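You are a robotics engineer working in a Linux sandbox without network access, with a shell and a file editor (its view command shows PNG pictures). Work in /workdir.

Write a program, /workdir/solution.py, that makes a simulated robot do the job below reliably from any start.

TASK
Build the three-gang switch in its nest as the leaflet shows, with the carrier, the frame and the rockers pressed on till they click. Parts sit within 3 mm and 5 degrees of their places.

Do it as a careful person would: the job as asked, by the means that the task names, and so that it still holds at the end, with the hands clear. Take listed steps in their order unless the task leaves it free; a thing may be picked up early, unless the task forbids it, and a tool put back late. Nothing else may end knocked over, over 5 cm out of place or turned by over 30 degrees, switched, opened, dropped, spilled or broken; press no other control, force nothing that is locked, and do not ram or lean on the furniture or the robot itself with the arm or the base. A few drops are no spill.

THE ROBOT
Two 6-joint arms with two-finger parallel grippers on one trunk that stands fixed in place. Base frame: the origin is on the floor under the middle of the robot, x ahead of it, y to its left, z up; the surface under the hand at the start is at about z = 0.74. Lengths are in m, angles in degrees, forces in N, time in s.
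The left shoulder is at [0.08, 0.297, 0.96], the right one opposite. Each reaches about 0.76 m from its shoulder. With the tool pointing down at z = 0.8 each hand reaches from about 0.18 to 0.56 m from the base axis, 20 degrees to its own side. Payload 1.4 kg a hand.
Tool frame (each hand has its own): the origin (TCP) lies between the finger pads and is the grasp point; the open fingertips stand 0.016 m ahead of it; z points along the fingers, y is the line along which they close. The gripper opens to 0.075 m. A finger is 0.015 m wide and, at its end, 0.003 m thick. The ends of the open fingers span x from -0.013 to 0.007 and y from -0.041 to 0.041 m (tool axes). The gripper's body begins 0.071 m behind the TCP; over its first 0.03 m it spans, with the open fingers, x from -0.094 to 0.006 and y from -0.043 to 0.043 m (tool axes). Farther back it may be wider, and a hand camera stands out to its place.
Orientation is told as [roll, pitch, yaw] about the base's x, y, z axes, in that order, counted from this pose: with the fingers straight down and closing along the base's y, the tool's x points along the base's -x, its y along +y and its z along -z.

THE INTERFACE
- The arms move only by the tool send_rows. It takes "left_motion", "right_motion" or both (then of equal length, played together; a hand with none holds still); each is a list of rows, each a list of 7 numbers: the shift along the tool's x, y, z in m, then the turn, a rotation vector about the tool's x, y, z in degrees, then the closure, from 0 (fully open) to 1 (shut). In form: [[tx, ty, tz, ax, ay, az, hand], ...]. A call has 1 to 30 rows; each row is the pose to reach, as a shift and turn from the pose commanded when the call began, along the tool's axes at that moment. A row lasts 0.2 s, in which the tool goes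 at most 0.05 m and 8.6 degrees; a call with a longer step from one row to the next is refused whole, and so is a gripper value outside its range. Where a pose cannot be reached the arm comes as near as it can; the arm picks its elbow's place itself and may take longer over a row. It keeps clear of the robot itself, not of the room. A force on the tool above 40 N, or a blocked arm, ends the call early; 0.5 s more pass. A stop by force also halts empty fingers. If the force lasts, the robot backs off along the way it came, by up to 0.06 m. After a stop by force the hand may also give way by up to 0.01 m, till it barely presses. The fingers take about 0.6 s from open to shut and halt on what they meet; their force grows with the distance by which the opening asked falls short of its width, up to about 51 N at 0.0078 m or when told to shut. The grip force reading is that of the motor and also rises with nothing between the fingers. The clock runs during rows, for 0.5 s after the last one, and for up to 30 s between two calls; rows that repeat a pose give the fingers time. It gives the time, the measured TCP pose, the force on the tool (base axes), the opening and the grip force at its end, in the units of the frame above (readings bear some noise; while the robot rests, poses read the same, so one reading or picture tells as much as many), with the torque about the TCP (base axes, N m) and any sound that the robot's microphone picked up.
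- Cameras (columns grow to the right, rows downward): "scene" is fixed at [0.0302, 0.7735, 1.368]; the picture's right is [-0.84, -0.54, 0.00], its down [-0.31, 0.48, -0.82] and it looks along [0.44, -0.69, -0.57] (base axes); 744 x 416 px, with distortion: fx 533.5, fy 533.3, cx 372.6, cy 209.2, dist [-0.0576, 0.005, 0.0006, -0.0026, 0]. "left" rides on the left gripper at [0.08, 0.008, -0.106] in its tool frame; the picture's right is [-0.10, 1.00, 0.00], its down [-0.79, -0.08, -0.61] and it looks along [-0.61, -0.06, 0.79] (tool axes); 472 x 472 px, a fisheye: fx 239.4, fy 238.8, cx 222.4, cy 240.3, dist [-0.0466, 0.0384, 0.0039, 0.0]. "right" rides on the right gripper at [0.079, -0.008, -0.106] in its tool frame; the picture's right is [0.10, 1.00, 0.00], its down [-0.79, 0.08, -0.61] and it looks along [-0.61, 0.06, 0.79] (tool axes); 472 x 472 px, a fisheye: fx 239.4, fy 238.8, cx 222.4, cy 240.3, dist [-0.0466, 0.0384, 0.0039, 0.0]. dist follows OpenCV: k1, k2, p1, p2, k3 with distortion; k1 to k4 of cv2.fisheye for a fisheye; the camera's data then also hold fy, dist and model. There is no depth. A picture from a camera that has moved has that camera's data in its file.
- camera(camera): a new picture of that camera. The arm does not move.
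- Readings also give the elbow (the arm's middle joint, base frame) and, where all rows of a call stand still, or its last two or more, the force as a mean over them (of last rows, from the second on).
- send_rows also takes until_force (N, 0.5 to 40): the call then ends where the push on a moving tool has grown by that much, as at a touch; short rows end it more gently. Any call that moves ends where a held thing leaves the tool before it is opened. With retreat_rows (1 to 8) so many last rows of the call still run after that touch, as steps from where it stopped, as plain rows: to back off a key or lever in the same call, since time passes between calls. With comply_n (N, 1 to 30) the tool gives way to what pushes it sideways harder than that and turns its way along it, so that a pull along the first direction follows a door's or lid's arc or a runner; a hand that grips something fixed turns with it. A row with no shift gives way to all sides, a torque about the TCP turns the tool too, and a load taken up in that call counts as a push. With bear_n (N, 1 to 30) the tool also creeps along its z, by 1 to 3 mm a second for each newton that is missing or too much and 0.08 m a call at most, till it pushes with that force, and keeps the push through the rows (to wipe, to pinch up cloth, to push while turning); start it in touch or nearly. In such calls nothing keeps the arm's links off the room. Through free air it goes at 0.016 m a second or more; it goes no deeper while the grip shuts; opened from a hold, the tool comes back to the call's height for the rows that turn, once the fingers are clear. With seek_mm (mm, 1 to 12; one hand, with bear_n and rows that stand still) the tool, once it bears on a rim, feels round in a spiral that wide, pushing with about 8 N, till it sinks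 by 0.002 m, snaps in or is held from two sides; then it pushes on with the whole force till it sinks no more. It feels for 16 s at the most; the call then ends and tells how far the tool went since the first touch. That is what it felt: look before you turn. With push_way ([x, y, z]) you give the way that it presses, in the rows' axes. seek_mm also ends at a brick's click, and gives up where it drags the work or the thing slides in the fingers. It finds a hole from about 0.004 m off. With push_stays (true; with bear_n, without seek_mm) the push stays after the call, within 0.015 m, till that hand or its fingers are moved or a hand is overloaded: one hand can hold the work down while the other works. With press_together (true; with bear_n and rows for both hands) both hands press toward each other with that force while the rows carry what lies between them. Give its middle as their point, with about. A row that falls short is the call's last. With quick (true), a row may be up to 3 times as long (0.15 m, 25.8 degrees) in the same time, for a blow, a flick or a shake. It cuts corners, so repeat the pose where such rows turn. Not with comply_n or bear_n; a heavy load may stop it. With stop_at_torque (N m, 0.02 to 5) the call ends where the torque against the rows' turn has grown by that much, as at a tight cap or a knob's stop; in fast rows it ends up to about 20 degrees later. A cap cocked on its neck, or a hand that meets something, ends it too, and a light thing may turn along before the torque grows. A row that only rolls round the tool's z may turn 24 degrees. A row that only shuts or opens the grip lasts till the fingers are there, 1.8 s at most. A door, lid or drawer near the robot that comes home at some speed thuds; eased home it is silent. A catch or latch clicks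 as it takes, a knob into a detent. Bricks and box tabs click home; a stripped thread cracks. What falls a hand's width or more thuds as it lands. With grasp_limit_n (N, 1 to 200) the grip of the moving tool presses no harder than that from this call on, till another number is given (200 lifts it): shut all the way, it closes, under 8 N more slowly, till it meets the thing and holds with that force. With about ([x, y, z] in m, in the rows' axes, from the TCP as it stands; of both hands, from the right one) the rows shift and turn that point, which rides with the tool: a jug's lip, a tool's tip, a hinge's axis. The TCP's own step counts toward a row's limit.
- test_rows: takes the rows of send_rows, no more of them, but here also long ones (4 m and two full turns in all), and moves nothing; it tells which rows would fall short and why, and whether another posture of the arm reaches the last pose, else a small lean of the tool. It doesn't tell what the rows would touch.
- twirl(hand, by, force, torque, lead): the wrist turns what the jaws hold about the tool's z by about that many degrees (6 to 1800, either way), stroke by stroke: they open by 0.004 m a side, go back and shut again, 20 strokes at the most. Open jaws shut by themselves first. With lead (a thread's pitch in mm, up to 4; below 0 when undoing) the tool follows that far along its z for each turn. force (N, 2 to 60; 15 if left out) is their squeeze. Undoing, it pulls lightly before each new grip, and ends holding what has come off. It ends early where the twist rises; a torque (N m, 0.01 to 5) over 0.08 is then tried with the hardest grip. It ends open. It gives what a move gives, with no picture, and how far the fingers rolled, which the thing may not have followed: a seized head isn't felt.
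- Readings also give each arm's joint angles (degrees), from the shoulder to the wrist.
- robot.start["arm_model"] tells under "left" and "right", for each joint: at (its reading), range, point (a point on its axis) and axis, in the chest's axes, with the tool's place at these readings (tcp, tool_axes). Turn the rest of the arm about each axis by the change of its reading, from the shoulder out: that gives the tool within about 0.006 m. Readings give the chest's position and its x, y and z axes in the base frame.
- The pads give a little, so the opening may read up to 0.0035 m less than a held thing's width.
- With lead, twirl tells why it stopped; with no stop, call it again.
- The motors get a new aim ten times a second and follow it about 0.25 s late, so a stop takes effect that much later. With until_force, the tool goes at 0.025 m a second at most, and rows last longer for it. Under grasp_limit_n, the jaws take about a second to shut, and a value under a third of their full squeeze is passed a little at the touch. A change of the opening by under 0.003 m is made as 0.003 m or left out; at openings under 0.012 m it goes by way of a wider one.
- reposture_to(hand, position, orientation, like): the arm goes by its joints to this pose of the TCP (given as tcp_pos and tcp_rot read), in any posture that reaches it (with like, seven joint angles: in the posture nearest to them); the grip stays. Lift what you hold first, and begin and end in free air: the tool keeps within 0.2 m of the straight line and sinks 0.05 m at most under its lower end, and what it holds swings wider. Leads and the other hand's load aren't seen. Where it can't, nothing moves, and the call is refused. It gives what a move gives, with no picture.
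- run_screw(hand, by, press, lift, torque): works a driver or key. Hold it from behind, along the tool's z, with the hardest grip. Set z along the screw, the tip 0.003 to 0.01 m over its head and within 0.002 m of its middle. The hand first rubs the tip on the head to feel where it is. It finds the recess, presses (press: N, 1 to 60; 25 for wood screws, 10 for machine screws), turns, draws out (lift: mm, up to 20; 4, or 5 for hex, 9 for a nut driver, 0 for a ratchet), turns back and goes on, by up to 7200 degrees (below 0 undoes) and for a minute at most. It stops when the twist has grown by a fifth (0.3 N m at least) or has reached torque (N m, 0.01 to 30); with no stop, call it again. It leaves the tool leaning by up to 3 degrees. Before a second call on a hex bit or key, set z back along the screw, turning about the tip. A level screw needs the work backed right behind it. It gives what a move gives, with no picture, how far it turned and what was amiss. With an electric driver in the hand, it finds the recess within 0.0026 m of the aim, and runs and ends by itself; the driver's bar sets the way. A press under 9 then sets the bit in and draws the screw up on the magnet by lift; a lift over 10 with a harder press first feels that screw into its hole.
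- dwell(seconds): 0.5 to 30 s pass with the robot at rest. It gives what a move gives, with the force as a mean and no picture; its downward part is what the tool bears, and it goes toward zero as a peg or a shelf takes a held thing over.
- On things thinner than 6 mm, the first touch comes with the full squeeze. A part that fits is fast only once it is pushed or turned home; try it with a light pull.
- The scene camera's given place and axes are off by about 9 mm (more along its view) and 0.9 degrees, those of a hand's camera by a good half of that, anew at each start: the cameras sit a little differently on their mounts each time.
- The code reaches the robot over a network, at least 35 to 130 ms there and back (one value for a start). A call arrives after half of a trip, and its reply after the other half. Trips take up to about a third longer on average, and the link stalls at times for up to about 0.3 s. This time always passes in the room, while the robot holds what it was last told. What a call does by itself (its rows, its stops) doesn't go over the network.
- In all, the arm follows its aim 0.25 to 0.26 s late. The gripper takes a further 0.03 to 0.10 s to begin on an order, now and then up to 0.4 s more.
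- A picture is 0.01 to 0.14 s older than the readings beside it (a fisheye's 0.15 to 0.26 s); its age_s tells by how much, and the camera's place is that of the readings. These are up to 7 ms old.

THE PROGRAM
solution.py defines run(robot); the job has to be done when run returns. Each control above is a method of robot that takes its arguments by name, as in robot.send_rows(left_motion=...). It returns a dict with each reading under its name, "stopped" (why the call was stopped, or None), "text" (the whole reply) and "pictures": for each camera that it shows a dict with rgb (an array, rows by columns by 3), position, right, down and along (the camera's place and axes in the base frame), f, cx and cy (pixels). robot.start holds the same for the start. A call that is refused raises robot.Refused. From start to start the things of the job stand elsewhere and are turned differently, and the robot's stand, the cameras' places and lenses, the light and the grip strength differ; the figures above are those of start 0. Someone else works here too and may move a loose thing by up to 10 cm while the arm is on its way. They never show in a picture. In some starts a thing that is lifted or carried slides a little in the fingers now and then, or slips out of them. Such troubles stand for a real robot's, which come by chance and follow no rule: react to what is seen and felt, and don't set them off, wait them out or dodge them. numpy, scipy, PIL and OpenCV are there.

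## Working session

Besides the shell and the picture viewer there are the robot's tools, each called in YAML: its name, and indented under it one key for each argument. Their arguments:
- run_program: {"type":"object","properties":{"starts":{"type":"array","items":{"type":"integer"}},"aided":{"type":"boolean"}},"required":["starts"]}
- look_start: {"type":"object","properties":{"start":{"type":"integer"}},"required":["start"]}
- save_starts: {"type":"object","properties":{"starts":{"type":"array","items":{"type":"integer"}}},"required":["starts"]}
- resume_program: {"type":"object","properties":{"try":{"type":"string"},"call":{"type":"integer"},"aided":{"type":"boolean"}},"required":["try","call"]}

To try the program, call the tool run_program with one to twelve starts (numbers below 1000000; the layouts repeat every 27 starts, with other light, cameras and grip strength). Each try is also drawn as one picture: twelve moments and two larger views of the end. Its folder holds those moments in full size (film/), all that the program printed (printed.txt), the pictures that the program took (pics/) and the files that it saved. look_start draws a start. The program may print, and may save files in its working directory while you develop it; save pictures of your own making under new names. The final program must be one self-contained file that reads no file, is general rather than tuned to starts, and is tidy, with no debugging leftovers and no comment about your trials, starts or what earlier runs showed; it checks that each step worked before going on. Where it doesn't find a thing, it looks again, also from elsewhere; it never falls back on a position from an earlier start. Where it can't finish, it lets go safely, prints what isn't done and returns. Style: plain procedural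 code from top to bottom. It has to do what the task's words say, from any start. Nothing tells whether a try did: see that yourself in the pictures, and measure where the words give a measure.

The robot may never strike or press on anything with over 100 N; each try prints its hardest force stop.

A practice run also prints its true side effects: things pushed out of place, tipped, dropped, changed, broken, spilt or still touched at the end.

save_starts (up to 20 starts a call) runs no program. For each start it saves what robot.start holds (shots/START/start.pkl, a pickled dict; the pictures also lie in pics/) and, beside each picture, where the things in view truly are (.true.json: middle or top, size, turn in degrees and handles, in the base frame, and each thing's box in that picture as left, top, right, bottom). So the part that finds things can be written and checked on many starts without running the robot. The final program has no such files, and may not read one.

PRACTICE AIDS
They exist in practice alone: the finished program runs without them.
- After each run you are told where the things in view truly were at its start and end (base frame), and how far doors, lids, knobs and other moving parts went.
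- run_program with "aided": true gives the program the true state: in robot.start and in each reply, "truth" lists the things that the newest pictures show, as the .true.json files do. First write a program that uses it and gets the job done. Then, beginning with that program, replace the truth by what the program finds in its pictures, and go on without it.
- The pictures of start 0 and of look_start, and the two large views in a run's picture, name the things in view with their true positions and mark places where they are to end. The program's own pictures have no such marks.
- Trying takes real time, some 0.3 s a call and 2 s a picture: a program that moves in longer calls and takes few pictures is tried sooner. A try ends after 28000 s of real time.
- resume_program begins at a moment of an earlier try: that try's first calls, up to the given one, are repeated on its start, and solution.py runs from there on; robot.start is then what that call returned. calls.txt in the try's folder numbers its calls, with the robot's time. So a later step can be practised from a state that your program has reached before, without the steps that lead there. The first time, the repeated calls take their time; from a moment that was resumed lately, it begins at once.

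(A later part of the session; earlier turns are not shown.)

run_program:
  starts: [601,415,600,603]
  aided: true

```text
start 601: the program ran to its end; ended at 2389 s after 893 calls; force stops 0; side effects: none; picture: runs/072_start601/film.png
truly, at the start (base frame, m): common bar middle [0.541, -0.176, 0.749], turned 13.0 degrees; neon lamp block middle [0.518, 0.325, 0.749], turned -22.0 degrees; screw terminal middle [0.568, 0.084, 0.749], turned 122.0 degrees; seesaw contact middle [0.487, 0.363, 0.749], turned 57.0 degrees; plunger toggle middle [0.348, -0.039, 0.753], turned 118.0 degrees; screw terminal middle [0.6, 0.28, 0.749], turned -100.0 degrees; seesaw contact middle [0.512, 0.208, 0.749], turned 93.0 degrees; plunger toggle middle [0.731, -0.028, 0.753], turned 124.0 degrees; screw terminal middle [0.669, 0.154, 0.749], turned -42.0 degrees; seesaw contact middle [0.602, 0.238, 0.749], turned -146.0 degrees; plunger toggle middle [0.395, -0.016, 0.753], turned 38.0 degrees; toggle carrier middle [0.521, 0.45, 0.749], turned -20.0 degrees; gold frame middle [0.56, -0.274, 0.744], turned -128.0 degrees; white rocker middle [0.475, -0.114, 0.746], turned 173.0 degrees; white rocker middle [0.434, 0.063, 0.746], turned -49.0 degrees; white rocker middle [0.494, 0.116, 0.746], turned 8.0 degrees
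truly, at the end (base frame, m): common bar middle [0.585, -0.021, 0.763], turned -90.0 degrees; seesaw contact middle [0.567, -0.021, 0.763], turned 90.0 degrees; plunger toggle middle [0.348, -0.039, 0.753], turned 118.0 degrees; screw terminal middle [0.55, -0.02, 0.763], turned -90.0 degrees; seesaw contact middle [0.568, -0.051, 0.763], turned -90.0 degrees; plunger toggle middle [0.731, -0.028, 0.753], turned 124.0 degrees; screw terminal middle [0.55, 0.01, 0.763], turned 90.0 degrees; seesaw contact middle [0.567, 0.009, 0.763], turned -90.0 degrees; plunger toggle middle [0.395, -0.016, 0.753], turned 38.0 degrees; toggle carrier middle [0.568, -0.02, 0.769], turned 90.0 degrees; gold frame middle [0.56, -0.274, 0.744], turned -128.0 degrees; white rocker middle [0.475, -0.114, 0.746], turned 173.0 degrees; white rocker middle [0.434, 0.063, 0.746], turned -49.0 degrees; white rocker middle [0.494, 0.116, 0.746], turned 8.0 degrees; frame rest middle [0.558, -0.37, 0.747], turned -90.0 degrees
12.7 r sk0 way 0 tilt 51 tip [5.3, 0.0, 15.0] 
  bias 7.0 42 [0.587, -0.014, 0.772] t2 y90 [6.7 0.8 9.5|0.5 -4.7 -0.0]
    see 45 [0.586, -0.013, 0.768] t9 y90 [-8.1 0.1 5.9|0.3 9.4 0.1]
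    see 49 [0.585, -0.019, 0.763] t0 y90 [-0.5 -0.2 0.5|0.7 0.8 0.1]
  home True
    housing 49 [-0.6 -0.5 0.0|-0.4 0.1 0.1]
  bias -6.7 52 [0.585, -0.034, 0.768] t4 y89 [-11.3 2.9 2.1|1.1 4.4 -0.8]
    see 55 [0.585, -0.034, 0.767] t5 y89 [-0.1 -0.2 0.2|0.4 -0.2 -0.3]
  home True
    housing 55 [14.5 -1.0 5.2|-3.3 -4.2 -0.8]
    housing 63 [10.3 0.1 4.0|-0.3 -4.5 -0.1]
    housing 65 [10.1 -0.5 4.0|-0.4 -4.5 0.0]
    housing 70 [0.2 0.2 0.2|-0.1 0.1 0.2]
no retake
    housing 72 [0.5 -0.6 0.2|-0.2 0.0 0.0]
    see 85 [0.324, 0.077, 0.749] t0 y-72 None
    housing 87 [0.3 -0.3 0.2|-0.1 0.1 0.0]
    housing 105 [0.4 -0.2 0.2|-0.0 0.0 -0.0]
    see 114 [0.586, -0.019, 0.763] t0 y-90 [-0.5 -0.1 0.7|0.6 0.7 -0.2]
rebuilt True
steal ('contact', 2) 6.8 r sk0 way 90 tilt 24 tip [0.0, 2.8, 15.0] -> [0.38, -0.12] -120 up 1.0
The switch is built.

start 415: the program ran to its end; ended at 1790 s after 691 calls; force stops 0; side effects: none; picture: runs/072_start415/film.png
truly, at the start (base frame, m): common bar middle [0.527, 0.095, 0.749], turned 73.0 degrees; neon lamp block middle [0.646, 0.279, 0.749], turned 164.0 degrees; screw terminal middle [0.588, 0.291, 0.749], turned -17.0 degrees; seesaw contact middle [0.351, -0.134, 0.749], turned 30.0 degrees; plunger toggle middle [0.376, -0.069, 0.753], turned 161.0 degrees; screw terminal middle [0.5, 0.261, 0.749], turned 109.0 degrees; seesaw contact middle [0.479, 0.042, 0.749], turned 30.0 degrees; plunger toggle middle [0.393, -0.257, 0.753], turned 139.0 degrees; screw terminal middle [0.597, 0.067, 0.749], turned 168.0 degrees; seesaw contact middle [0.385, 0.176, 0.749], turned -59.0 degrees; plunger toggle middle [0.539, -0.187, 0.753], turned 156.0 degrees; toggle carrier middle [0.663, 0.129, 0.749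], turned -99.0 degrees; gold frame middle [0.559, -0.489, 0.752], turned -106.0 degrees; white rocker middle [0.682, -0.041, 0.746], turned -41.0 degrees; white rocker middle [0.609, -0.079, 0.746], turned 127.0 degrees; white rocker middle [0.471, -0.255, 0.746], turned 69.0 degrees
truly, at the end (base frame, m): neon lamp block middle [0.518, -0.114, 0.763], turned -90.0 degrees; seesaw contact middle [0.518, -0.1, 0.763], turned 90.0 degrees; plunger toggle middle [0.376, -0.069, 0.753], turned 161.0 degrees; seesaw contact middle [0.518, -0.04, 0.763], turned 90.0 degrees; plunger toggle middle [0.393, -0.257, 0.753], turned 139.0 degrees; seesaw contact middle [0.518, -0.069, 0.763], turned -90.0 degrees; plunger toggle middle [0.539, -0.187, 0.753], turned 156.0 degrees; toggle carrier middle [0.518, -0.07, 0.769], turned -90.0 degrees; gold frame middle [0.559, -0.489, 0.752], turned -106.0 degrees; white rocker middle [0.682, -0.041, 0.746], turned -41.0 degrees; white rocker middle [0.609, -0.079, 0.746], turned 127.0 degrees; white rocker middle [0.471, -0.255, 0.746], turned 69.0 degrees; frame rest middle [0.518, -0.432, 0.747], turned -97.0 degrees; toggle holder middle [0.618, -0.27, 0.751], turned -90.0 degrees
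9.1 r sk0 way 0 tilt 36 tip [2.7, 0.0, 13.5] 
  bias -4.4 43 [0.536, -0.082, 0.769] t8 y89 [-11.2 0.8 4.5|-0.0 5.7 -0.5]
    see 46 [0.536, -0.082, 0.769] t10 y90 [13.2 -0.1 6.2|0.4 -9.4 -0.2]
    see 50 [0.535, -0.07, 0.763] t0 y90 [-0.1 -0.2 0.1|0.4 0.4 -0.1]
  home True
    housing 50 [-0.5 -0.4 0.1|0.0 0.1 -0.1]
  bias -4.5 53 [0.536, -0.081, 0.767] t4 y90 [-5.3 -1.3 1.6|0.9 2.4 0.6]
    see 56 [0.536, -0.081, 0.767] t4 y90 [-0.3 -0.0 -0.0|-0.1 0.1 0.1]
  home True
    housing 56 [12.0 0.1 4.2|0.2 -4.5 0.1]
    housing 61 [-0.4 0.4 0.1|0.0 0.1 0.1]
  bias -6.0 64 [0.535, -0.082, 0.767] t4 y89 [-11.9 1.7 3.0|0.3 5.5 -0.2]
    see 67 [0.535, -0.082, 0.767] t4 y90 [-0.2 -0.3 0.1|0.6 0.2 0.0]
  home True
    housing 67 [12.8 -0.2 4.0|-0.0 -4.3 -0.2]
    housing 74 [0.5 -0.7 0.1|-0.1 0.1 -0.1]
steal ('contact', 2) 5.8 r sk0 way 90 tilt 9 tip [-0.0, 0.0, 13.5] -> [0.4, -0.14] -60 up 1.0
The switch is built.

start 600: the program ran to its end; ended at 1155 s after 479 calls; force stops 0; side effects: none; picture: runs/072_start600/film.png
truly, at the start (base frame, m): common bar middle [0.324, 0.401, 0.749], turned -30.0 degrees; neon lamp block middle [0.516, 0.197, 0.749], turned -120.0 degrees; screw terminal middle [0.452, 0.324, 0.749], turned -139.0 degrees; seesaw contact middle [0.452, -0.038, 0.749], turned 174.0 degrees; plunger toggle middle [0.53, -0.05, 0.753], turned 41.0 degrees; screw terminal middle [0.344, 0.133, 0.749], turned 170.0 degrees; seesaw contact middle [0.521, 0.255, 0.749], turned 124.0 degrees; plunger toggle middle [0.658, -0.251, 0.753], turned 87.0 degrees; screw terminal middle [0.602, 0.172, 0.749], turned 112.0 degrees; seesaw contact middle [0.477, 0.193, 0.749], turned 68.0 degrees; plunger toggle middle [0.466, -0.118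, 0.753], turned 109.0 degrees; toggle carrier middle [0.48, 0.489, 0.749], turned 155.0 degrees; gold frame middle [0.342, 0.035, 0.75], turned -22.0 degrees; white rocker middle [0.353, -0.101, 0.746], turned 128.0 degrees; white rocker middle [0.432, -0.375, 0.746], turned 55.0 degrees; white rocker middle [0.345, 0.028, 0.746], turned 107.0 degrees
truly, at the end (base frame, m): common bar middle [0.536, 0.08, 0.763], turned -90.0 degrees; neon lamp block middle [0.519, 0.035, 0.763], turned 90.0 degrees; seesaw contact middle [0.518, 0.11, 0.763], turned -90.0 degrees; plunger toggle middle [0.53, -0.05, 0.753], turned 41.0 degrees; seesaw contact middle [0.518, 0.05, 0.763], turned 90.0 degrees; plunger toggle middle [0.658, -0.251, 0.753], turned 87.0 degrees; seesaw contact middle [0.518, 0.08, 0.763], turned 90.0 degrees; plunger toggle middle [0.466, -0.118, 0.753], turned 109.0 degrees; toggle carrier middle [0.518, 0.08, 0.769], turned 90.0 degrees; gold frame middle [0.342, 0.035, 0.75], turned -22.0 degrees; white rocker middle [0.353, -0.101, 0.746], turned 128.0 degrees; white rocker middle [0.432, -0.375, 0.746], turned 55.0 degrees; white rocker middle [0.345, 0.028, 0.746], turned 107.0 degrees; frame rest middle [0.508, -0.27, 0.747], turned -90.0 degrees
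2.6 l sk0 way 180 tilt 15 tip [-2.7, 0.0, 12.0] 
  bias 5.6 42 [0.535, 0.08, 0.765] t3 y-90 [1.5 1.2 2.4|0.9 -3.7 -0.2]
    see 45 [0.535, 0.08, 0.763] t0 y-90 [0.2 0.0 -0.0|0.1 -0.0 0.0]
  home True
    housing 45 [-0.2 -0.6 0.0|0.1 -0.0 -0.2]
  bias 5.7 48 [0.536, 0.083, 0.767] t4 y-90 [3.0 -0.1 2.7|0.5 -3.0 -0.3]
    see 51 [0.535, 0.083, 0.767] t4 y-90 [-0.9 -0.0 2.0|0.2 2.1 0.1]
    see 55 [0.535, 0.08, 0.763] t0 y-90 [0.1 -0.3 -0.2|0.6 -0.1 0.0]
  home True
    housing 55 [-0.4 -0.8 0.1|-0.0 0.0 -0.1]
  bias 6.7 58 [0.535, 0.081, 0.763] t2 y-90 [1.6 1.6 0.5|-0.6 -3.6 -0.3]
    see 61 [0.535, 0.081, 0.763] t0 y-90 [-0.4 -0.3 -0.1|0.5 -0.1 -0.0]
  home True
    housing 61 [-0.4 -0.8 0.1|-0.2 -0.1 0.0]
steal ('terminal', 1) 6.3 l sk0 way 90 tilt 3 tip [-0.0, -4.7, 12.0] -> [0.4, 0.14] -60 up 1.0
The switch is built.

start 603: the program ran to its end; ended at 1370 s after 579 calls; force stops 0; side effects: none; picture: runs/072_start603/film.png
truly, at the start (base frame, m): common bar middle [0.51, 0.555, 0.749], turned 119.0 degrees; neon lamp block middle [0.639, 0.235, 0.749], turned 142.0 degrees; screw terminal middle [0.593, 0.112, 0.749], turned -104.0 degrees; seesaw contact middle [0.407, 0.085, 0.749], turned 99.0 degrees; plunger toggle middle [0.427, 0.181, 0.753], turned 172.0 degrees; screw terminal middle [0.45, 0.045, 0.749], turned 5.0 degrees; seesaw contact middle [0.363, 0.142, 0.749], turned -15.0 degrees; plunger toggle middle [0.502, -0.143, 0.753], turned -117.0 degrees; screw terminal middle [0.514, 0.352, 0.749], turned -156.0 degrees; seesaw contact middle [0.299, 0.214, 0.749], turned -106.0 degrees; plunger toggle middle [0.603, -0.188, 0.753], turned 110.0 degrees; toggle carrier middle [0.371, 0.387, 0.749], turned -65.0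 degrees; gold frame middle [0.372, -0.108, 0.744], turned 64.0 degrees; white rocker middle [0.64, 0.297, 0.746], turned -151.0 degrees; white rocker middle [0.657, 0.139, 0.746], turned -85.0 degrees; white rocker middle [0.535, -0.038, 0.746], turned -136.0 degrees
truly, at the end (base frame, m): neon lamp block middle [0.518, 0.086, 0.763], turned 90.0 degrees; seesaw contact middle [0.518, 0.161, 0.763], turned 90.0 degrees; plunger toggle middle [0.427, 0.181, 0.753], turned 172.0 degrees; seesaw contact middle [0.518, 0.101, 0.763], turned 90.0 degrees; plunger toggle middle [0.502, -0.143, 0.753], turned -117.0 degrees; seesaw contact middle [0.518, 0.131, 0.763], turned -90.0 degrees; plunger toggle middle [0.603, -0.188, 0.753], turned 110.0 degrees; toggle carrier middle [0.518, 0.13, 0.769], turned -90.0 degrees; gold frame middle [0.372, -0.108, 0.744], turned 64.0 degrees; white rocker middle [0.64, 0.297, 0.746], turned -151.0 degrees; white rocker middle [0.657, 0.139, 0.746], turned -85.0 degrees; white rocker middle [0.535, -0.038, 0.746], turned -136.0 degrees; frame rest middle [0.508, -0.22, 0.747], turned -90.0 degrees; switch housing middle [0.518, 0.13, 0.757], turned -90.0 degrees; stripper plate middle [0.393, -0.82, 0.746], turned -93.0 degrees; guide pillar middle [0.568, -0.76, 0.801], turned -90.0 degrees
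2.6 l sk0 way 0 tilt 15 tip [2.7, 0.0, 12.0] 
  bias 5.0 42 [0.536, 0.13, 0.766] t0 y-90 [2.0 0.0 3.5|-0.2 -3.9 0.1]
    see 45 [0.536, 0.13, 0.763] t0 y-90 [-0.2 -0.1 0.2|0.3 -0.2 0.3]
  home True
    housing 45 [0.3 0.0 0.1|-0.0 -0.0 0.1]
  bias 6.4 48 [0.536, 0.13, 0.763] t0 y-90 [2.6 -0.5 -1.7|-1.4 -3.2 -0.3]
    see 51 [0.536, 0.13, 0.763] t0 y-90 [0.0 -0.1 -0.1|0.1 -0.2 0.1]
  home True
    housing 51 [0.3 -0.5 0.1|-0.1 -0.1 0.1]
  bias 6.9 54 [0.537, 0.125, 0.769] t5 y-89 [1.5 0.0 -0.7|1.9 0.5 -1.3]
    see 57 [0.536, 0.125, 0.768] t5 y-88 [0.0 -0.3 1.2|0.8 0.8 0.2]
  home True
    housing 57 [6.4 1.0 4.5|2.7 -3.8 1.4]
    housing 65 [-0.3 -0.8 0.1|-0.2 -0.2 -0.0]
steal ('terminal', 1) 6.0 l sk0 way 90 tilt -0 tip [-0.0, -2.3, 12.0] -> [0.38, 0.12] 180 up 1.0
The switch is built.
```

```bash
cd /workdir; ls; ./ev.sh 072; grep -h "GONE\|SURVEY" runs/072*/notes.txt | head -60
```

```text
__pycache__
an1.py
an2.py
an3.py
bak
build.py
cam.py
cap_dev.py
chk.py
dev.py
dims.py
dims2.py
dims3.py
drop_dev.py
dv.py
e1.py
e2.py
e3.py
e4.py
e5.py
e6.py
e7.py
ed.py
edge.py
ev.sh
ex2.py
ex3.py
ex4.py
ex5.py
ex6.py
ex7.py
ex8.py
exp.py
far2_dev.py
far_dev.py
final.py
fing.py
full_dev.py
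head.py
kin.py
kinba.py
lay.py
lg.sh
lib0.py
lib1.py
lib2.py
lib3.py
lib3_old.py
lib4.py
lib4_old.py
lib5.py
mont.py
nest27.pkl
nestba.py
o1.txt
o2.txt
part_dev.py
peek_dev.py
pics
res_dev.py
rng.py
runs
sh.py
shots
show.py
slip_dev.py
solution.py
start0
sv56.pkl
sv57.pkl
sv58.pkl
sv61.pkl
sv64.pkl
sv65.pkl
sv68.pkl
sv72.pkl
sv74.pkl
sv77.pkl
t1.py
t10.py
t11.py
t12.py
t13.py
t14.py
t15.py
t16.py
t17.py
t18.py
t19.py
t2.py
t20.py
t21.py
t22.py
t23.py
t24.py
t25.py
t26.py
t27.py
t28.py
t29.py
t3.py
t30.py
t31.py
t32.py
t33.py
t34.py
t35.py
t36.py
t37.py
t38.py
t39.py
t4.py
t40.py
t41.py
t42.py
t43.py
t44.py
t45.py
t46.py
t47.py
t48.py
t49.py
t5.py
t50.py
t51.py
t52.py
t53.py
t54.py
t55.py
t56.py
t57.py
t58.py
t59.py
t6.py
t60.py
t61.py
t62.py
t63.py
t64.py
t65.py
t66.py
t67.py
t68.py
t7.py
t8.py
t9.py
top.txt
v
#### runs/072_start415
contact0 88/38 c.73 c.78 p.89 w-1.1 s.72 f1 =6.2 [3.6r t24] w-1.1 s.75 =0.1 w4.7 s.61 n.33 f1 n.35 =-0.0 [3.1r t15] w-0.9 s.61 f1 w4.7 s.59 n.33 n.35 f1 n.33 =0.1 [3.1r t15] w-0.9 s.60 f3 c.88 c.85 [3.3l t24] p.73 w-1.2 s.66 f1 =1.1
contact1 264/92 c.83 c.82 [3.3r t27] p.81 w-0.8 s.59 f2 =4.1 !stopped in row 5 (right hand): the hel@303/102 =inf FOUND0.79@321/109 SURVEY[('contact',1)] [13.1r t144>] w-1.2 s.61 laid@363/125 c.86 [2.9r t9] p.81 w-0.8 s.66 f1 =0.3
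terminal0 399/137 c.84 [5.3l t33>] p.87 w-1.4 s.67 laid@413/140 c.81 c.83 [2.8r t15] p.88 w-1.0 s.68 f1 =-0.0 w-1.2 s.42 laid@459/153 SURVEY[]
lamp0 579/197 c.77 [5.9l t33>] p.79 w-1.0 s.69 laid@592/200 c.77 c.77 [3.3r t12] p.76 w-1.0 s.71 f2 =0.3
carrier0 632/213 c.89 [5.3l DRAG t37>] p.86 dragged@638/214 c.86 [7.0l sk15 t39] p.87 w-0.8 s.85 f1 =1.5 snap16 =0.1
#### runs/072_start600
contact0 88/38 c.77 p.96 w-1.0 s.74 f1 =-0.0 w4.7 s.65 n.27 f1 =2.0 [3.1l t15] w4.7 s.66 =-0.2 w-1.0 s.66 f1 =-0.1 c.88 [2.4l t15] p.85 w-1.0 s.68 f1 =0.7
lamp0 336/113 c.81 [3.2l t15] p.82 w-1.1 s.75 f1 =0.6 w-1.1 s.54 laid@372/122 SURVEY[]
carrier0 437/148 c.90 [2.0l t15] p.93 w-1.1 s.89 f2 =1.5 snap24 =0.3
#### runs/072_start601
contact0 89/38 c.80 p.87 w-1.2 s.70 f1 =5.9 [13.3r t51] w-1.2 s.45 =0.5 w5.0 s.54 n.21 n.27 f1 n.34 n.29 =0.2 [7.5r sk-8 t39] w-43.9 s.28 f2 laid@180/61 [34.0r t36] w-52.0 [34.0r t36] w-0.8 s.64 f1 FOUND1.11@238/74 [27.6l t-48>] w-1.3 s.70 laid@252/76 c.85 c.70 [13.3r t48] p.82 w-1.2 s.68 !stopped in row 4 (right hand): the hel@275/82 DROPPED@281/82 =inf SURVEY[] c.80 [14.4r t48] p.85 w-1.2 s.68 f1 =0.7 c.92 [4.2l t33] p.90 w-1.3 s.70 f3 =0.6
contact2 391/125 c.94 [5.4l t30>] p.91 w-0.8 s.74 laid@406/128 c.90 c.83 [2.9r t24] p.81 w-1.1 s.69 f1 =0.6
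contact1 445/141 c.00 [NONE] SURVEY[] c.94 [4.8l t36] p.88 w-1.3 s.72 f2 =0.3
terminal0 516/168 c.84 [7.0l t42>] p.96 w-1.4 s.71 laid@532/171 c.80 c.81 [3.9r t30] p.90 w-1.3 s.69 f2 =0.0 w-1.3 s.47 laid@580/185 SURVEY[]
terminal2 653/213 c.88 [5.3r t39] p.88 w-1.3 s.57 f1 =0.3
lamp0 709/230 c.79 [8.1l t24>] p.79 w-1.0 s.72 laid@723/233 c.78 c.80 [5.6r t33] p.80 w-1.0 s.75 f1 =0.8
carrier0 761/245 c.81 [7.7l t18>] p.90 w-1.1 s.86 !stopped in row 4 (left hand): the held@772/247 DROPPED@778/247 SURVEY[] c.86 [7.7l t15>] p.91 w-1.1 s.86 laid@834/268 c.89 c.91 [5.3r t39] p.91 w-1.1 s.87 n.36 f2 =1.1 snap24 =0.2
#### runs/072_start603
contact0 88/38 c.91 p.90 w-1.2 s.73 f1 =0.2 w5.0 s.65 n.23 f1 =-0.1 w4.7 s.66 n.30 f1 =1.2 [2.7l t9] w-1.0 s.64 f4 c.84 [2.2l t9] p.84 w-0.8 s.69 f1 =0.8
terminal0 256/90 c.84 [3.0l t21] p.27 c.47^-1.0 [NONE] SURVEY[] c.88 c.85 [5.6l t42>] p.89 w-1.1 s.66 laid@331/122 c.80 [2.5l t9] p.88 w-1.1 s.68 f1 =-0.7
terminal2 366/134 c.72 [2.5l t9] p.82 w-1.1 s.58 f1 =0.1
lamp0 418/150 c.82 [4.0l t27] p.80 w-1.1 s.77 f3 =0.4 w-1.1 s.59 laid@469/161 SURVEY[]
carrier0 535/187 c.90 [1.9l t12] p.92 w-1.0 s.88 f2 =1.7 snap24 =0.2
351/123 SURVEY [('contact', 1)]
466/155 GONE? contact 2
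496/169 SURVEY []
379/124 GONE? terminal 1
408/138 SURVEY []
325/103 SURVEY []
480/157 SURVEY []
587/187 GONE? contact 2
617/201 SURVEY []
813/263 SURVEY []
303/113 SURVEY []
476/163 GONE? terminal 1
505/177 SURVEY []
```

```bash
cd /workdir; cat build.py; cat lib5.py; cat ex8.py; cat full_dev.py
```

```text
"""concatenate lib0..lib5 into final.py without dev lines"""
import re,ast,sys
src=''
for k in range(6):
    s=open(f'lib{k}.py').read()
    s=re.sub(r'^from lib\d import \*\n','',s,flags=re.M)
    s=s.replace('from scipy.spatial import ConvexHull\n','') if k else s
    src+=('\n\n' if k else '')+s.strip('\n')+'\n'
src=src.replace('from scipy.spatial.transform','from scipy.spatial import ConvexHull\nfrom scipy.spatial.transform',1)
src=''.join(l for l in src.splitlines(True) if not re.match(r'\s*(note|checkpoint)\(',l) and not l.rstrip().endswith('# dev'))
src=re.sub(r'\n{4,}','\n\n\n',src)
src=open('top.txt').read()+src
open('final.py','w').write(src)
tree=ast.parse(src)
# unused names
names=[n.id for n in ast.walk(tree) if isinstance(n,ast.Name) and isinstance(n.ctx,ast.Load)]
for n in tree.body:
    for t in ([n.name] if isinstance(n,ast.FunctionDef) else [x.id for x in ast.walk(n) if isinstance(x,ast.Name) and isinstance(x.ctx,ast.Store)] if isinstance(n,ast.Assign) else []):
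        if t not in names and t not in('run','_'): print('unused',t)
import builtins
defined={n.name for n in ast.walk(tree) if isinstance(n,ast.FunctionDef)}|{x.id for x in ast.walk(tree) if isinstance(x,ast.Name) and isinstance(x.ctx,ast.Store)}|{a.arg for a in ast.walk(tree) if isinstance(a,ast.arg)}|{(a.asname or a.name) for a in ast.walk(tree) if isinstance(a,ast.alias)}|set(dir(builtins))
print('undefined',set(names)-defined)
for f in tree.body:
    if isinstance(f,ast.FunctionDef):
        st={x.id for x in ast.walk(f) if isinstance(x,ast.Name) and isinstance(x.ctx,ast.Store)}|{a.arg for a in f.args.args}
        ld={x.id for x in ast.walk(f) if isinstance(x,ast.Name) and isinstance(x.ctx,ast.Load)}|{x.target.id for x in ast.walk(f) if isinstance(x,ast.AugAssign) and isinstance(x.target,ast.Name)}
        if st-ld-{'_'}: print('unused in',f.name,st-ld-{'_'})
print(len(src.splitlines()),'lines; longest',max(map(len,src.splitlines())))
from lib4 import *

# ---------------------------------------------------------------- the job


def search():
    """Look over the whole table again, each time from other places."""
    pics, S.searches = [], S.searches + 1
    for hand in HANDS:
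        use(hand)
        pics += overview(hand, (0, 0.045, -0.045)[S.searches % 3] * SIDE[hand])
    survey(pics)
    note("SURVEY", [(kind, missing(kind, S.loose + S.fixtures)) for kind in COUNTS if missing(kind, S.loose + S.fixtures)])


def next_plan(kind, number):
    """A plan for a part of this kind that the hand which is to take it has just seen."""
    for part in [part for part in S.loose if part.kind == kind]:
        hand = hand_for(part.pose[:3, 3])
        for _ in HANDS:
            if not still_there(hand, part):
                S.loose = without(S.loose, part)
                return NO_PLAN
            plan = staging_plan(part, number, "off") if part.leans else plan_for(part, number)
            if np.isinf(plan.cost) or plan.hand == hand:
                break
            hand = plan.hand
        if np.isfinite(plan.cost):
            return plan
    return NO_PLAN


def set_aside(hand):
    """Lay the held part on a free place, or else where it came from."""
    cost, place = place_for(S.held, np.eye(4), [(hand, inv(S.held.pose), S.held.width)])
    lay_down(hand, place if np.isfinite(cost) else S.held.taken_from)


def note_failure(plan):
    S.failed.append((plan.hand, plan.part.kind, grips_of(plan.part.kind).poses[plan.grip]))


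def recover(kind, number, clicks):
    """Find a lost part on the table or on the nest, and bring it from there back to the mat. Returns whether it is home after all."""
    part, S.losses = astray(kind), S.losses + 1
    seat = S.nest @ seat_of(kind, number)
    if part.score > 0.55 and norm(centre_of(kind, part.pose) - centre_of(kind, seat)) < 3 * MM and make_fast(kind, number, clicks):
        return True
    if part.score < (0.55, 0.8, np.inf)[S.losses % 3]:
        search()
    if missing(kind, S.loose) and part.score > 0.55:
        plan = staging_plan(part, number, "off")
        note("PLAN", kind, number, show_plan(plan))
        if np.isfinite(plan.cost) and take(plan):
            lay_down(plan.hand, plan.place)
        elif np.isfinite(plan.cost):
            note_failure(plan)
    return False


def make_fast(kind, number, clicks):
    """Check a part that has left the hand on its seat, and press it home if it needs that. Returns whether it is home."""
    for force in (32, 44, 0) if "press" in FITS[kind] else (8, 8, 0) if kind == "bar" else (8, 0):
        miss, views = pose_on_seat(kind, number)
        height = np.inf if miss is None else miss[2, 3]
        note("RESULT", kind, number, "%.1f" % (height / MM), S.clicks - clicks)
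        if "press" not in FITS[kind]:
            home = height < 2 * MM
        elif S.clicks > clicks:
            home = height < 0.9 * MM or miss is None or not force
        else:
            home = height < 0.6 * MM and not force
        if home:
            S.in_order = views
        if home or not force or miss is None:
            return home
        if kind == "bar":
            shove_home(miss)
        else:
            press_home(kind, number, force)


def check_housing(pics):
    """The housing lies loose in the nest, and a part that is pulled out may take it along.

    Set it right if these views of the nest show that. Returns the newest views.
    """
    S.housed = False
    for _ in range(5):
        miss = housing_in(pics)
        if miss is None or norm(miss[:3, 3]) < 2.5 * MM and angle(miss, np.eye(4)) < 2.5:
            break
        seat = S.nest @ seat_of("housing", 0)
        plan = direct_plan(SimpleNamespace(kind="housing", pose=seat @ miss), 0)
        note("PLAN housing 0", show_plan(plan))
        if np.isfinite(plan.cost) and take(SimpleNamespace(**dict(vars(plan), way="off"))):
            if put_on(plan.hand, plan.seat):
                let_go(plan.hand, seat @ inv(S.held.pose))
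            elif holding(plan.hand):
                lay_down(plan.hand, seat)
        pics = nest_views(S.working)
    S.loose, S.housed = [part for part in S.loose if part.kind != "housing"], True
    return pics


def build_in(kind, number):
    """Bring a part of this kind onto its seat. Returns whether it sits there."""
    S.failed, S.doubted, S.detours, S.losses, clicks = [], [], 0, 0, S.clicks
    for _ in range(14):
        for tried in range(4):
            if S.failed and ("carrier", 0) not in S.built:
                check_housing(nest_views(S.working))
            if tried == 3 or not missing(kind, S.loose):
                break
            if recover(kind, number, clicks):
                return True
        plan, clicks = next_plan(kind, number), S.clicks
        note("PLAN", kind, number, show_plan(plan))
        if np.isinf(plan.cost):
            continue
        S.detours += plan.way != "seat"
        if plan.way == "drag":
            drag(plan)
        elif not take(plan):
            note_failure(plan)
        elif plan.way != "seat":
            lay_down(plan.hand, plan.place)
        else:
            checkpoint(f"held {kind}{number}")
            if not S.held.awry and put_on(plan.hand, plan.seat):
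                let_go(plan.hand, S.nest @ plan.seat @ inv(S.held.pose))
            if holding(plan.hand):
                set_aside(plan.hand)
            elif make_fast(kind, number, clicks):
                return True
            note_failure(plan)
    return False


def press_again():
    """If a catch was heard to let go, press the parts that click till it has taken again."""
    catches = [(kind, number) for kind, number in S.built if "press" in FITS[kind]]
    for kind, number in reversed(catches):
        if S.clicks < len(catches) and (kind != "carrier" or len(catches) == 1):
            press_home(kind, number, 32)


def check_open_parts():
    """Parts that no catch holds down yet may be pulled out along with another: those found on the table are built in anew."""
    for kind, number in list(itertools.takewhile(lambda built: "press" not in FITS[built[0]], reversed(S.built)))[1:]:
        S.built.remove((kind, number))
        if pose_in(S.in_order, kind, seat_of(kind, number)) is None:
            note("GONE?", kind, number)
            search()
        if missing(kind, S.loose):
            S.built.append((kind, number))


def still_to_build():
    return [(kind, number) for kind in FITS for number in (0, 2, 1)[:COUNTS[kind]] if (kind, number) not in S.built]


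def build():
    for _ in range(sum(COUNTS.values()) + 4):
        if not still_to_build():
            return
        kind, number = still_to_build()[0]
        if not build_in(kind, number):
            return
        S.built.append((kind, number))
        if ("carrier", 0) not in S.built:
            S.in_order = check_housing(S.in_order)
        if S.losses or any("press" in FITS[following] for following, _ in still_to_build()[:1]):
            check_open_parts()
        press_again()
        checkpoint(f"done {kind}{number}")


def run(robot):
    start_up(robot)
    pics = get_ready()
    if pics:
        survey(pics, untouched=True)
        pics.clear()
        S.in_order = nest_views(HANDS[0])
        checkpoint("ready")
        build()
    for hand in HANDS:
        park(hand, OPEN)
    left = [f"{kind} {number + 1}" for kind, number in still_to_build()]
    print("Not built in: " + ", ".join(left) if left else "The switch is built.")
"""deliberately pitched bars and displaced housings"""
import sys;sys.path.insert(0,'/workdir')
import dv,lib5,lib4,lib3
from lib5 import *
def truth(name):
    t=[t for t in dv.TRUTH[0] if name in t['name']]
    return '%s t%s y%.0f'%(t[0]['centre'],t[0].get('tilt'),t[0]['yaw']) if t else '?'
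_pose_on_seat=lib5.pose_on_seat
def watched(kind,number):
    miss,views=_pose_on_seat(kind,number);print('    see',len(dv.LOG)-1,truth(kind),None if miss is None else tw(miss));return miss,views
lib5.pose_on_seat=watched
_seen=lib5.housing_in
def watched2(pics):
    m=_seen(pics);print('    housing',len(dv.LOG)-1,None if m is None else tw(m));return m
lib5.housing_in=watched2
def displace(dice):
    S.housed=False;seat=S.nest@seat_of('housing',0);m=_seen(nest_views(S.working))
    plan=direct_plan(SimpleNamespace(kind='housing',pose=seat@m),0);plan.way='off'
    if np.isfinite(plan.cost) and take(plan):
        d=[dice.uniform(-22,22),dice.uniform(-14,14)]*np.array(dice.choice([.3,1,1]));yaw=dice.uniform(-15,15)
        print('  displace',r1(d,0),'%.0f'%yaw,show_plan(plan))
        lay_down(plan.hand,S.nest@shift(*d*MM,7.4*MM)@turn('z',yaw)@plan.seat)
    else: print('  could not displace')
    S.loose=[p for p in S.loose if p.kind!='housing'];S.housed=True
def put_back_housing(): check_housing(nest_views(S.working))
def run(robot):
  try:
    dv.QUIET[0]=True
    def build():
        dice=np.random.default_rng(int(robot.start['left_tcp_pos'][0]*1e4))
        S.failed,S.detours=[],9
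        for k in range(4):
            if missing('bar',S.loose): search()
            plan=next_plan('bar',0)
            if np.isinf(plan.cost): continue
            if take(plan):
                if plan.way=='seat': break
                lay_down(plan.hand,plan.place)
        else: print('no take');return
        hand,seat=plan.hand,plan.seat;print(show_plan(plan));empty=S.in_order
        for cycle in range(3):
            travel(hand,shift(z=0.0225)@S.nest@seat@inv(S.held.pose),ease=True)
            if not holding(hand): print('dropped');home=False;break
            pic=look(hand);follow(pic);seen=seat_seen(pic,seat);side=dice.choice([-1,1]);bias=side*dice.uniform(4,7)
            feel_in(hand,seen@shift(bias*MM,0,1.5*MM)@turn('y',-side*4),False)
            pic=look(hand);print('  bias %.1f'%bias,len(dv.LOG)-1,truth('bar'),tw(miss_of(hand,seat_seen(pic,seat))))
            let_go(hand,S.nest@seat@inv(S.held.pose))
            home=make_fast('bar',0,S.clicks);print('  home',home)
            if not home: break
            S.built=[('bar',0)];S.in_order=check_housing(S.in_order);S.built=[]
            if cycle==2: break
            S.in_order=empty;part=SimpleNamespace(kind='bar',pose=S.nest@seat)
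            if not take(SimpleNamespace(**dict(vars(plan),part=part,skew=0,way='off'))): print('no retake');home=False;break
        if not home:
            put_back_housing();home=build_in('bar',0);print('rebuilt',home)
        if not home: return
        S.built.append(('bar',0));stolen=[]
        def steal(kind,number):
            ok=_build_in(kind,number);S.losses+=1
            if ok and (kind,number)==(('contact',1),('terminal',0),('lamp',0))[int(dice.integers(3)) if 0 else MODE[0]%3] and not stolen:
                victim=(('bar',0),('contact',2),('terminal',1))[MODE[0]%3];stolen.append(victim)
                S.built.append((kind,number));S.built.remove(victim)
                p=staging_plan(SimpleNamespace(kind=victim[0],pose=S.nest@seat_of(*victim),upright=False),victim[1],'off');print('steal',victim,show_plan(p))
                if np.isfinite(p.cost) and take(p): lay_down(p.hand,p.place);S.loose.pop(0)
                S.built.remove((kind,number));S.built.append(victim);S.in_order=nest_views(S.working)
            return ok
        lib5.build_in=steal
        lib5.still_to_build=lambda:[b for b in _left() if b[0] not in('toggle','frame','rocker')]
        lib5.pose_on_seat=_pose_on_seat;lib5.housing_in=_seen
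        _build()
    _build,_build_in,_left=lib5.build,lib5.build_in,lib5.still_to_build
    MODE=[int(abs(robot.start['left_tcp_pos'][1])*1e4)]
    lib5.build=build
    lib5.run(dv.begin(robot))
  finally: dv.dump()
import sys;sys.path.insert(0,'/workdir')
import dv,lib5
def run(robot):
  try:
    dv.QUIET[0]=True
    lib5.run(dv.begin(robot))
  finally: dv.dump()
```

```bash
cd /workdir; for k in 0 1 2 3 4 5; do cp lib$k.py bak/lib${k}_072.py; done; cp final.py bak/final_072.py; grep -A14 "GONE" runs/072_start600/notes.txt | cut -c1-200; echo; grep -A14 "GONE" runs/072_start603/notes.txt | cut -c1-200
```

```text
379/124 GONE? terminal 1
408/138 offer holder [0.614, -0.106] 0.86 1.22
408/138 offer holder [0.504, -0.262] 0.13 0.27
408/138 offer holder [0.616, -0.224] 0.03 0.20
408/138 offer holder [0.576, 0.006] 0.02 0.02
408/138 offer holder [0.692, -0.016] 0.43 0.43
408/138 offer carrier [0.462, 0.506] 0.89 1.27
408/138 offer carrier [0.34, 0.036] 0.35 0.44
408/138 offer carrier [0.544, 0.452] 0.20 0.39
408/138 offer carrier [0.38, 0.56] 0.03 0.22
408/138 offer carrier [0.428, -0.366] 0.00 0.05
408/138 offer frame [0.34, 0.04] 0.87 1.20
408/138 offer frame [0.242, 0.09] 0.00 0.06
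408/138 offer frame [0.436, -0.014] 0.19 0.19
408/138 offer frame [0.434, 0.098] 0.45 0.45

476/163 GONE? terminal 1
505/177 offer holder [0.614, -0.062] 0.88 1.24
505/177 offer holder [0.498, -0.214] 0.35 0.50
505/177 offer holder [0.612, -0.18] 0.07 0.22
505/177 offer holder [0.576, 0.05] 0.11 0.11
505/177 offer carrier [0.356, 0.394] 0.89 1.28
505/177 offer carrier [0.364, -0.104] 0.10 0.15
505/177 offer carrier [0.294, 0.47] 0.04 0.20
505/177 offer carrier [0.41, 0.312] 0.02 0.18
505/177 offer carrier [0.624, 0.304] 0.00 0.04
505/177 offer frame [0.364, -0.096] 0.80 1.06
505/177 offer frame [0.328, -0.2] 0.00 0.01
505/177 offer rest [0.498, -0.214] 0.84 1.14
505/177 offer rest [0.63, -0.05] 0.30 0.31
505/177 offer rest [0.602, -0.178] 0.00 0.04
```

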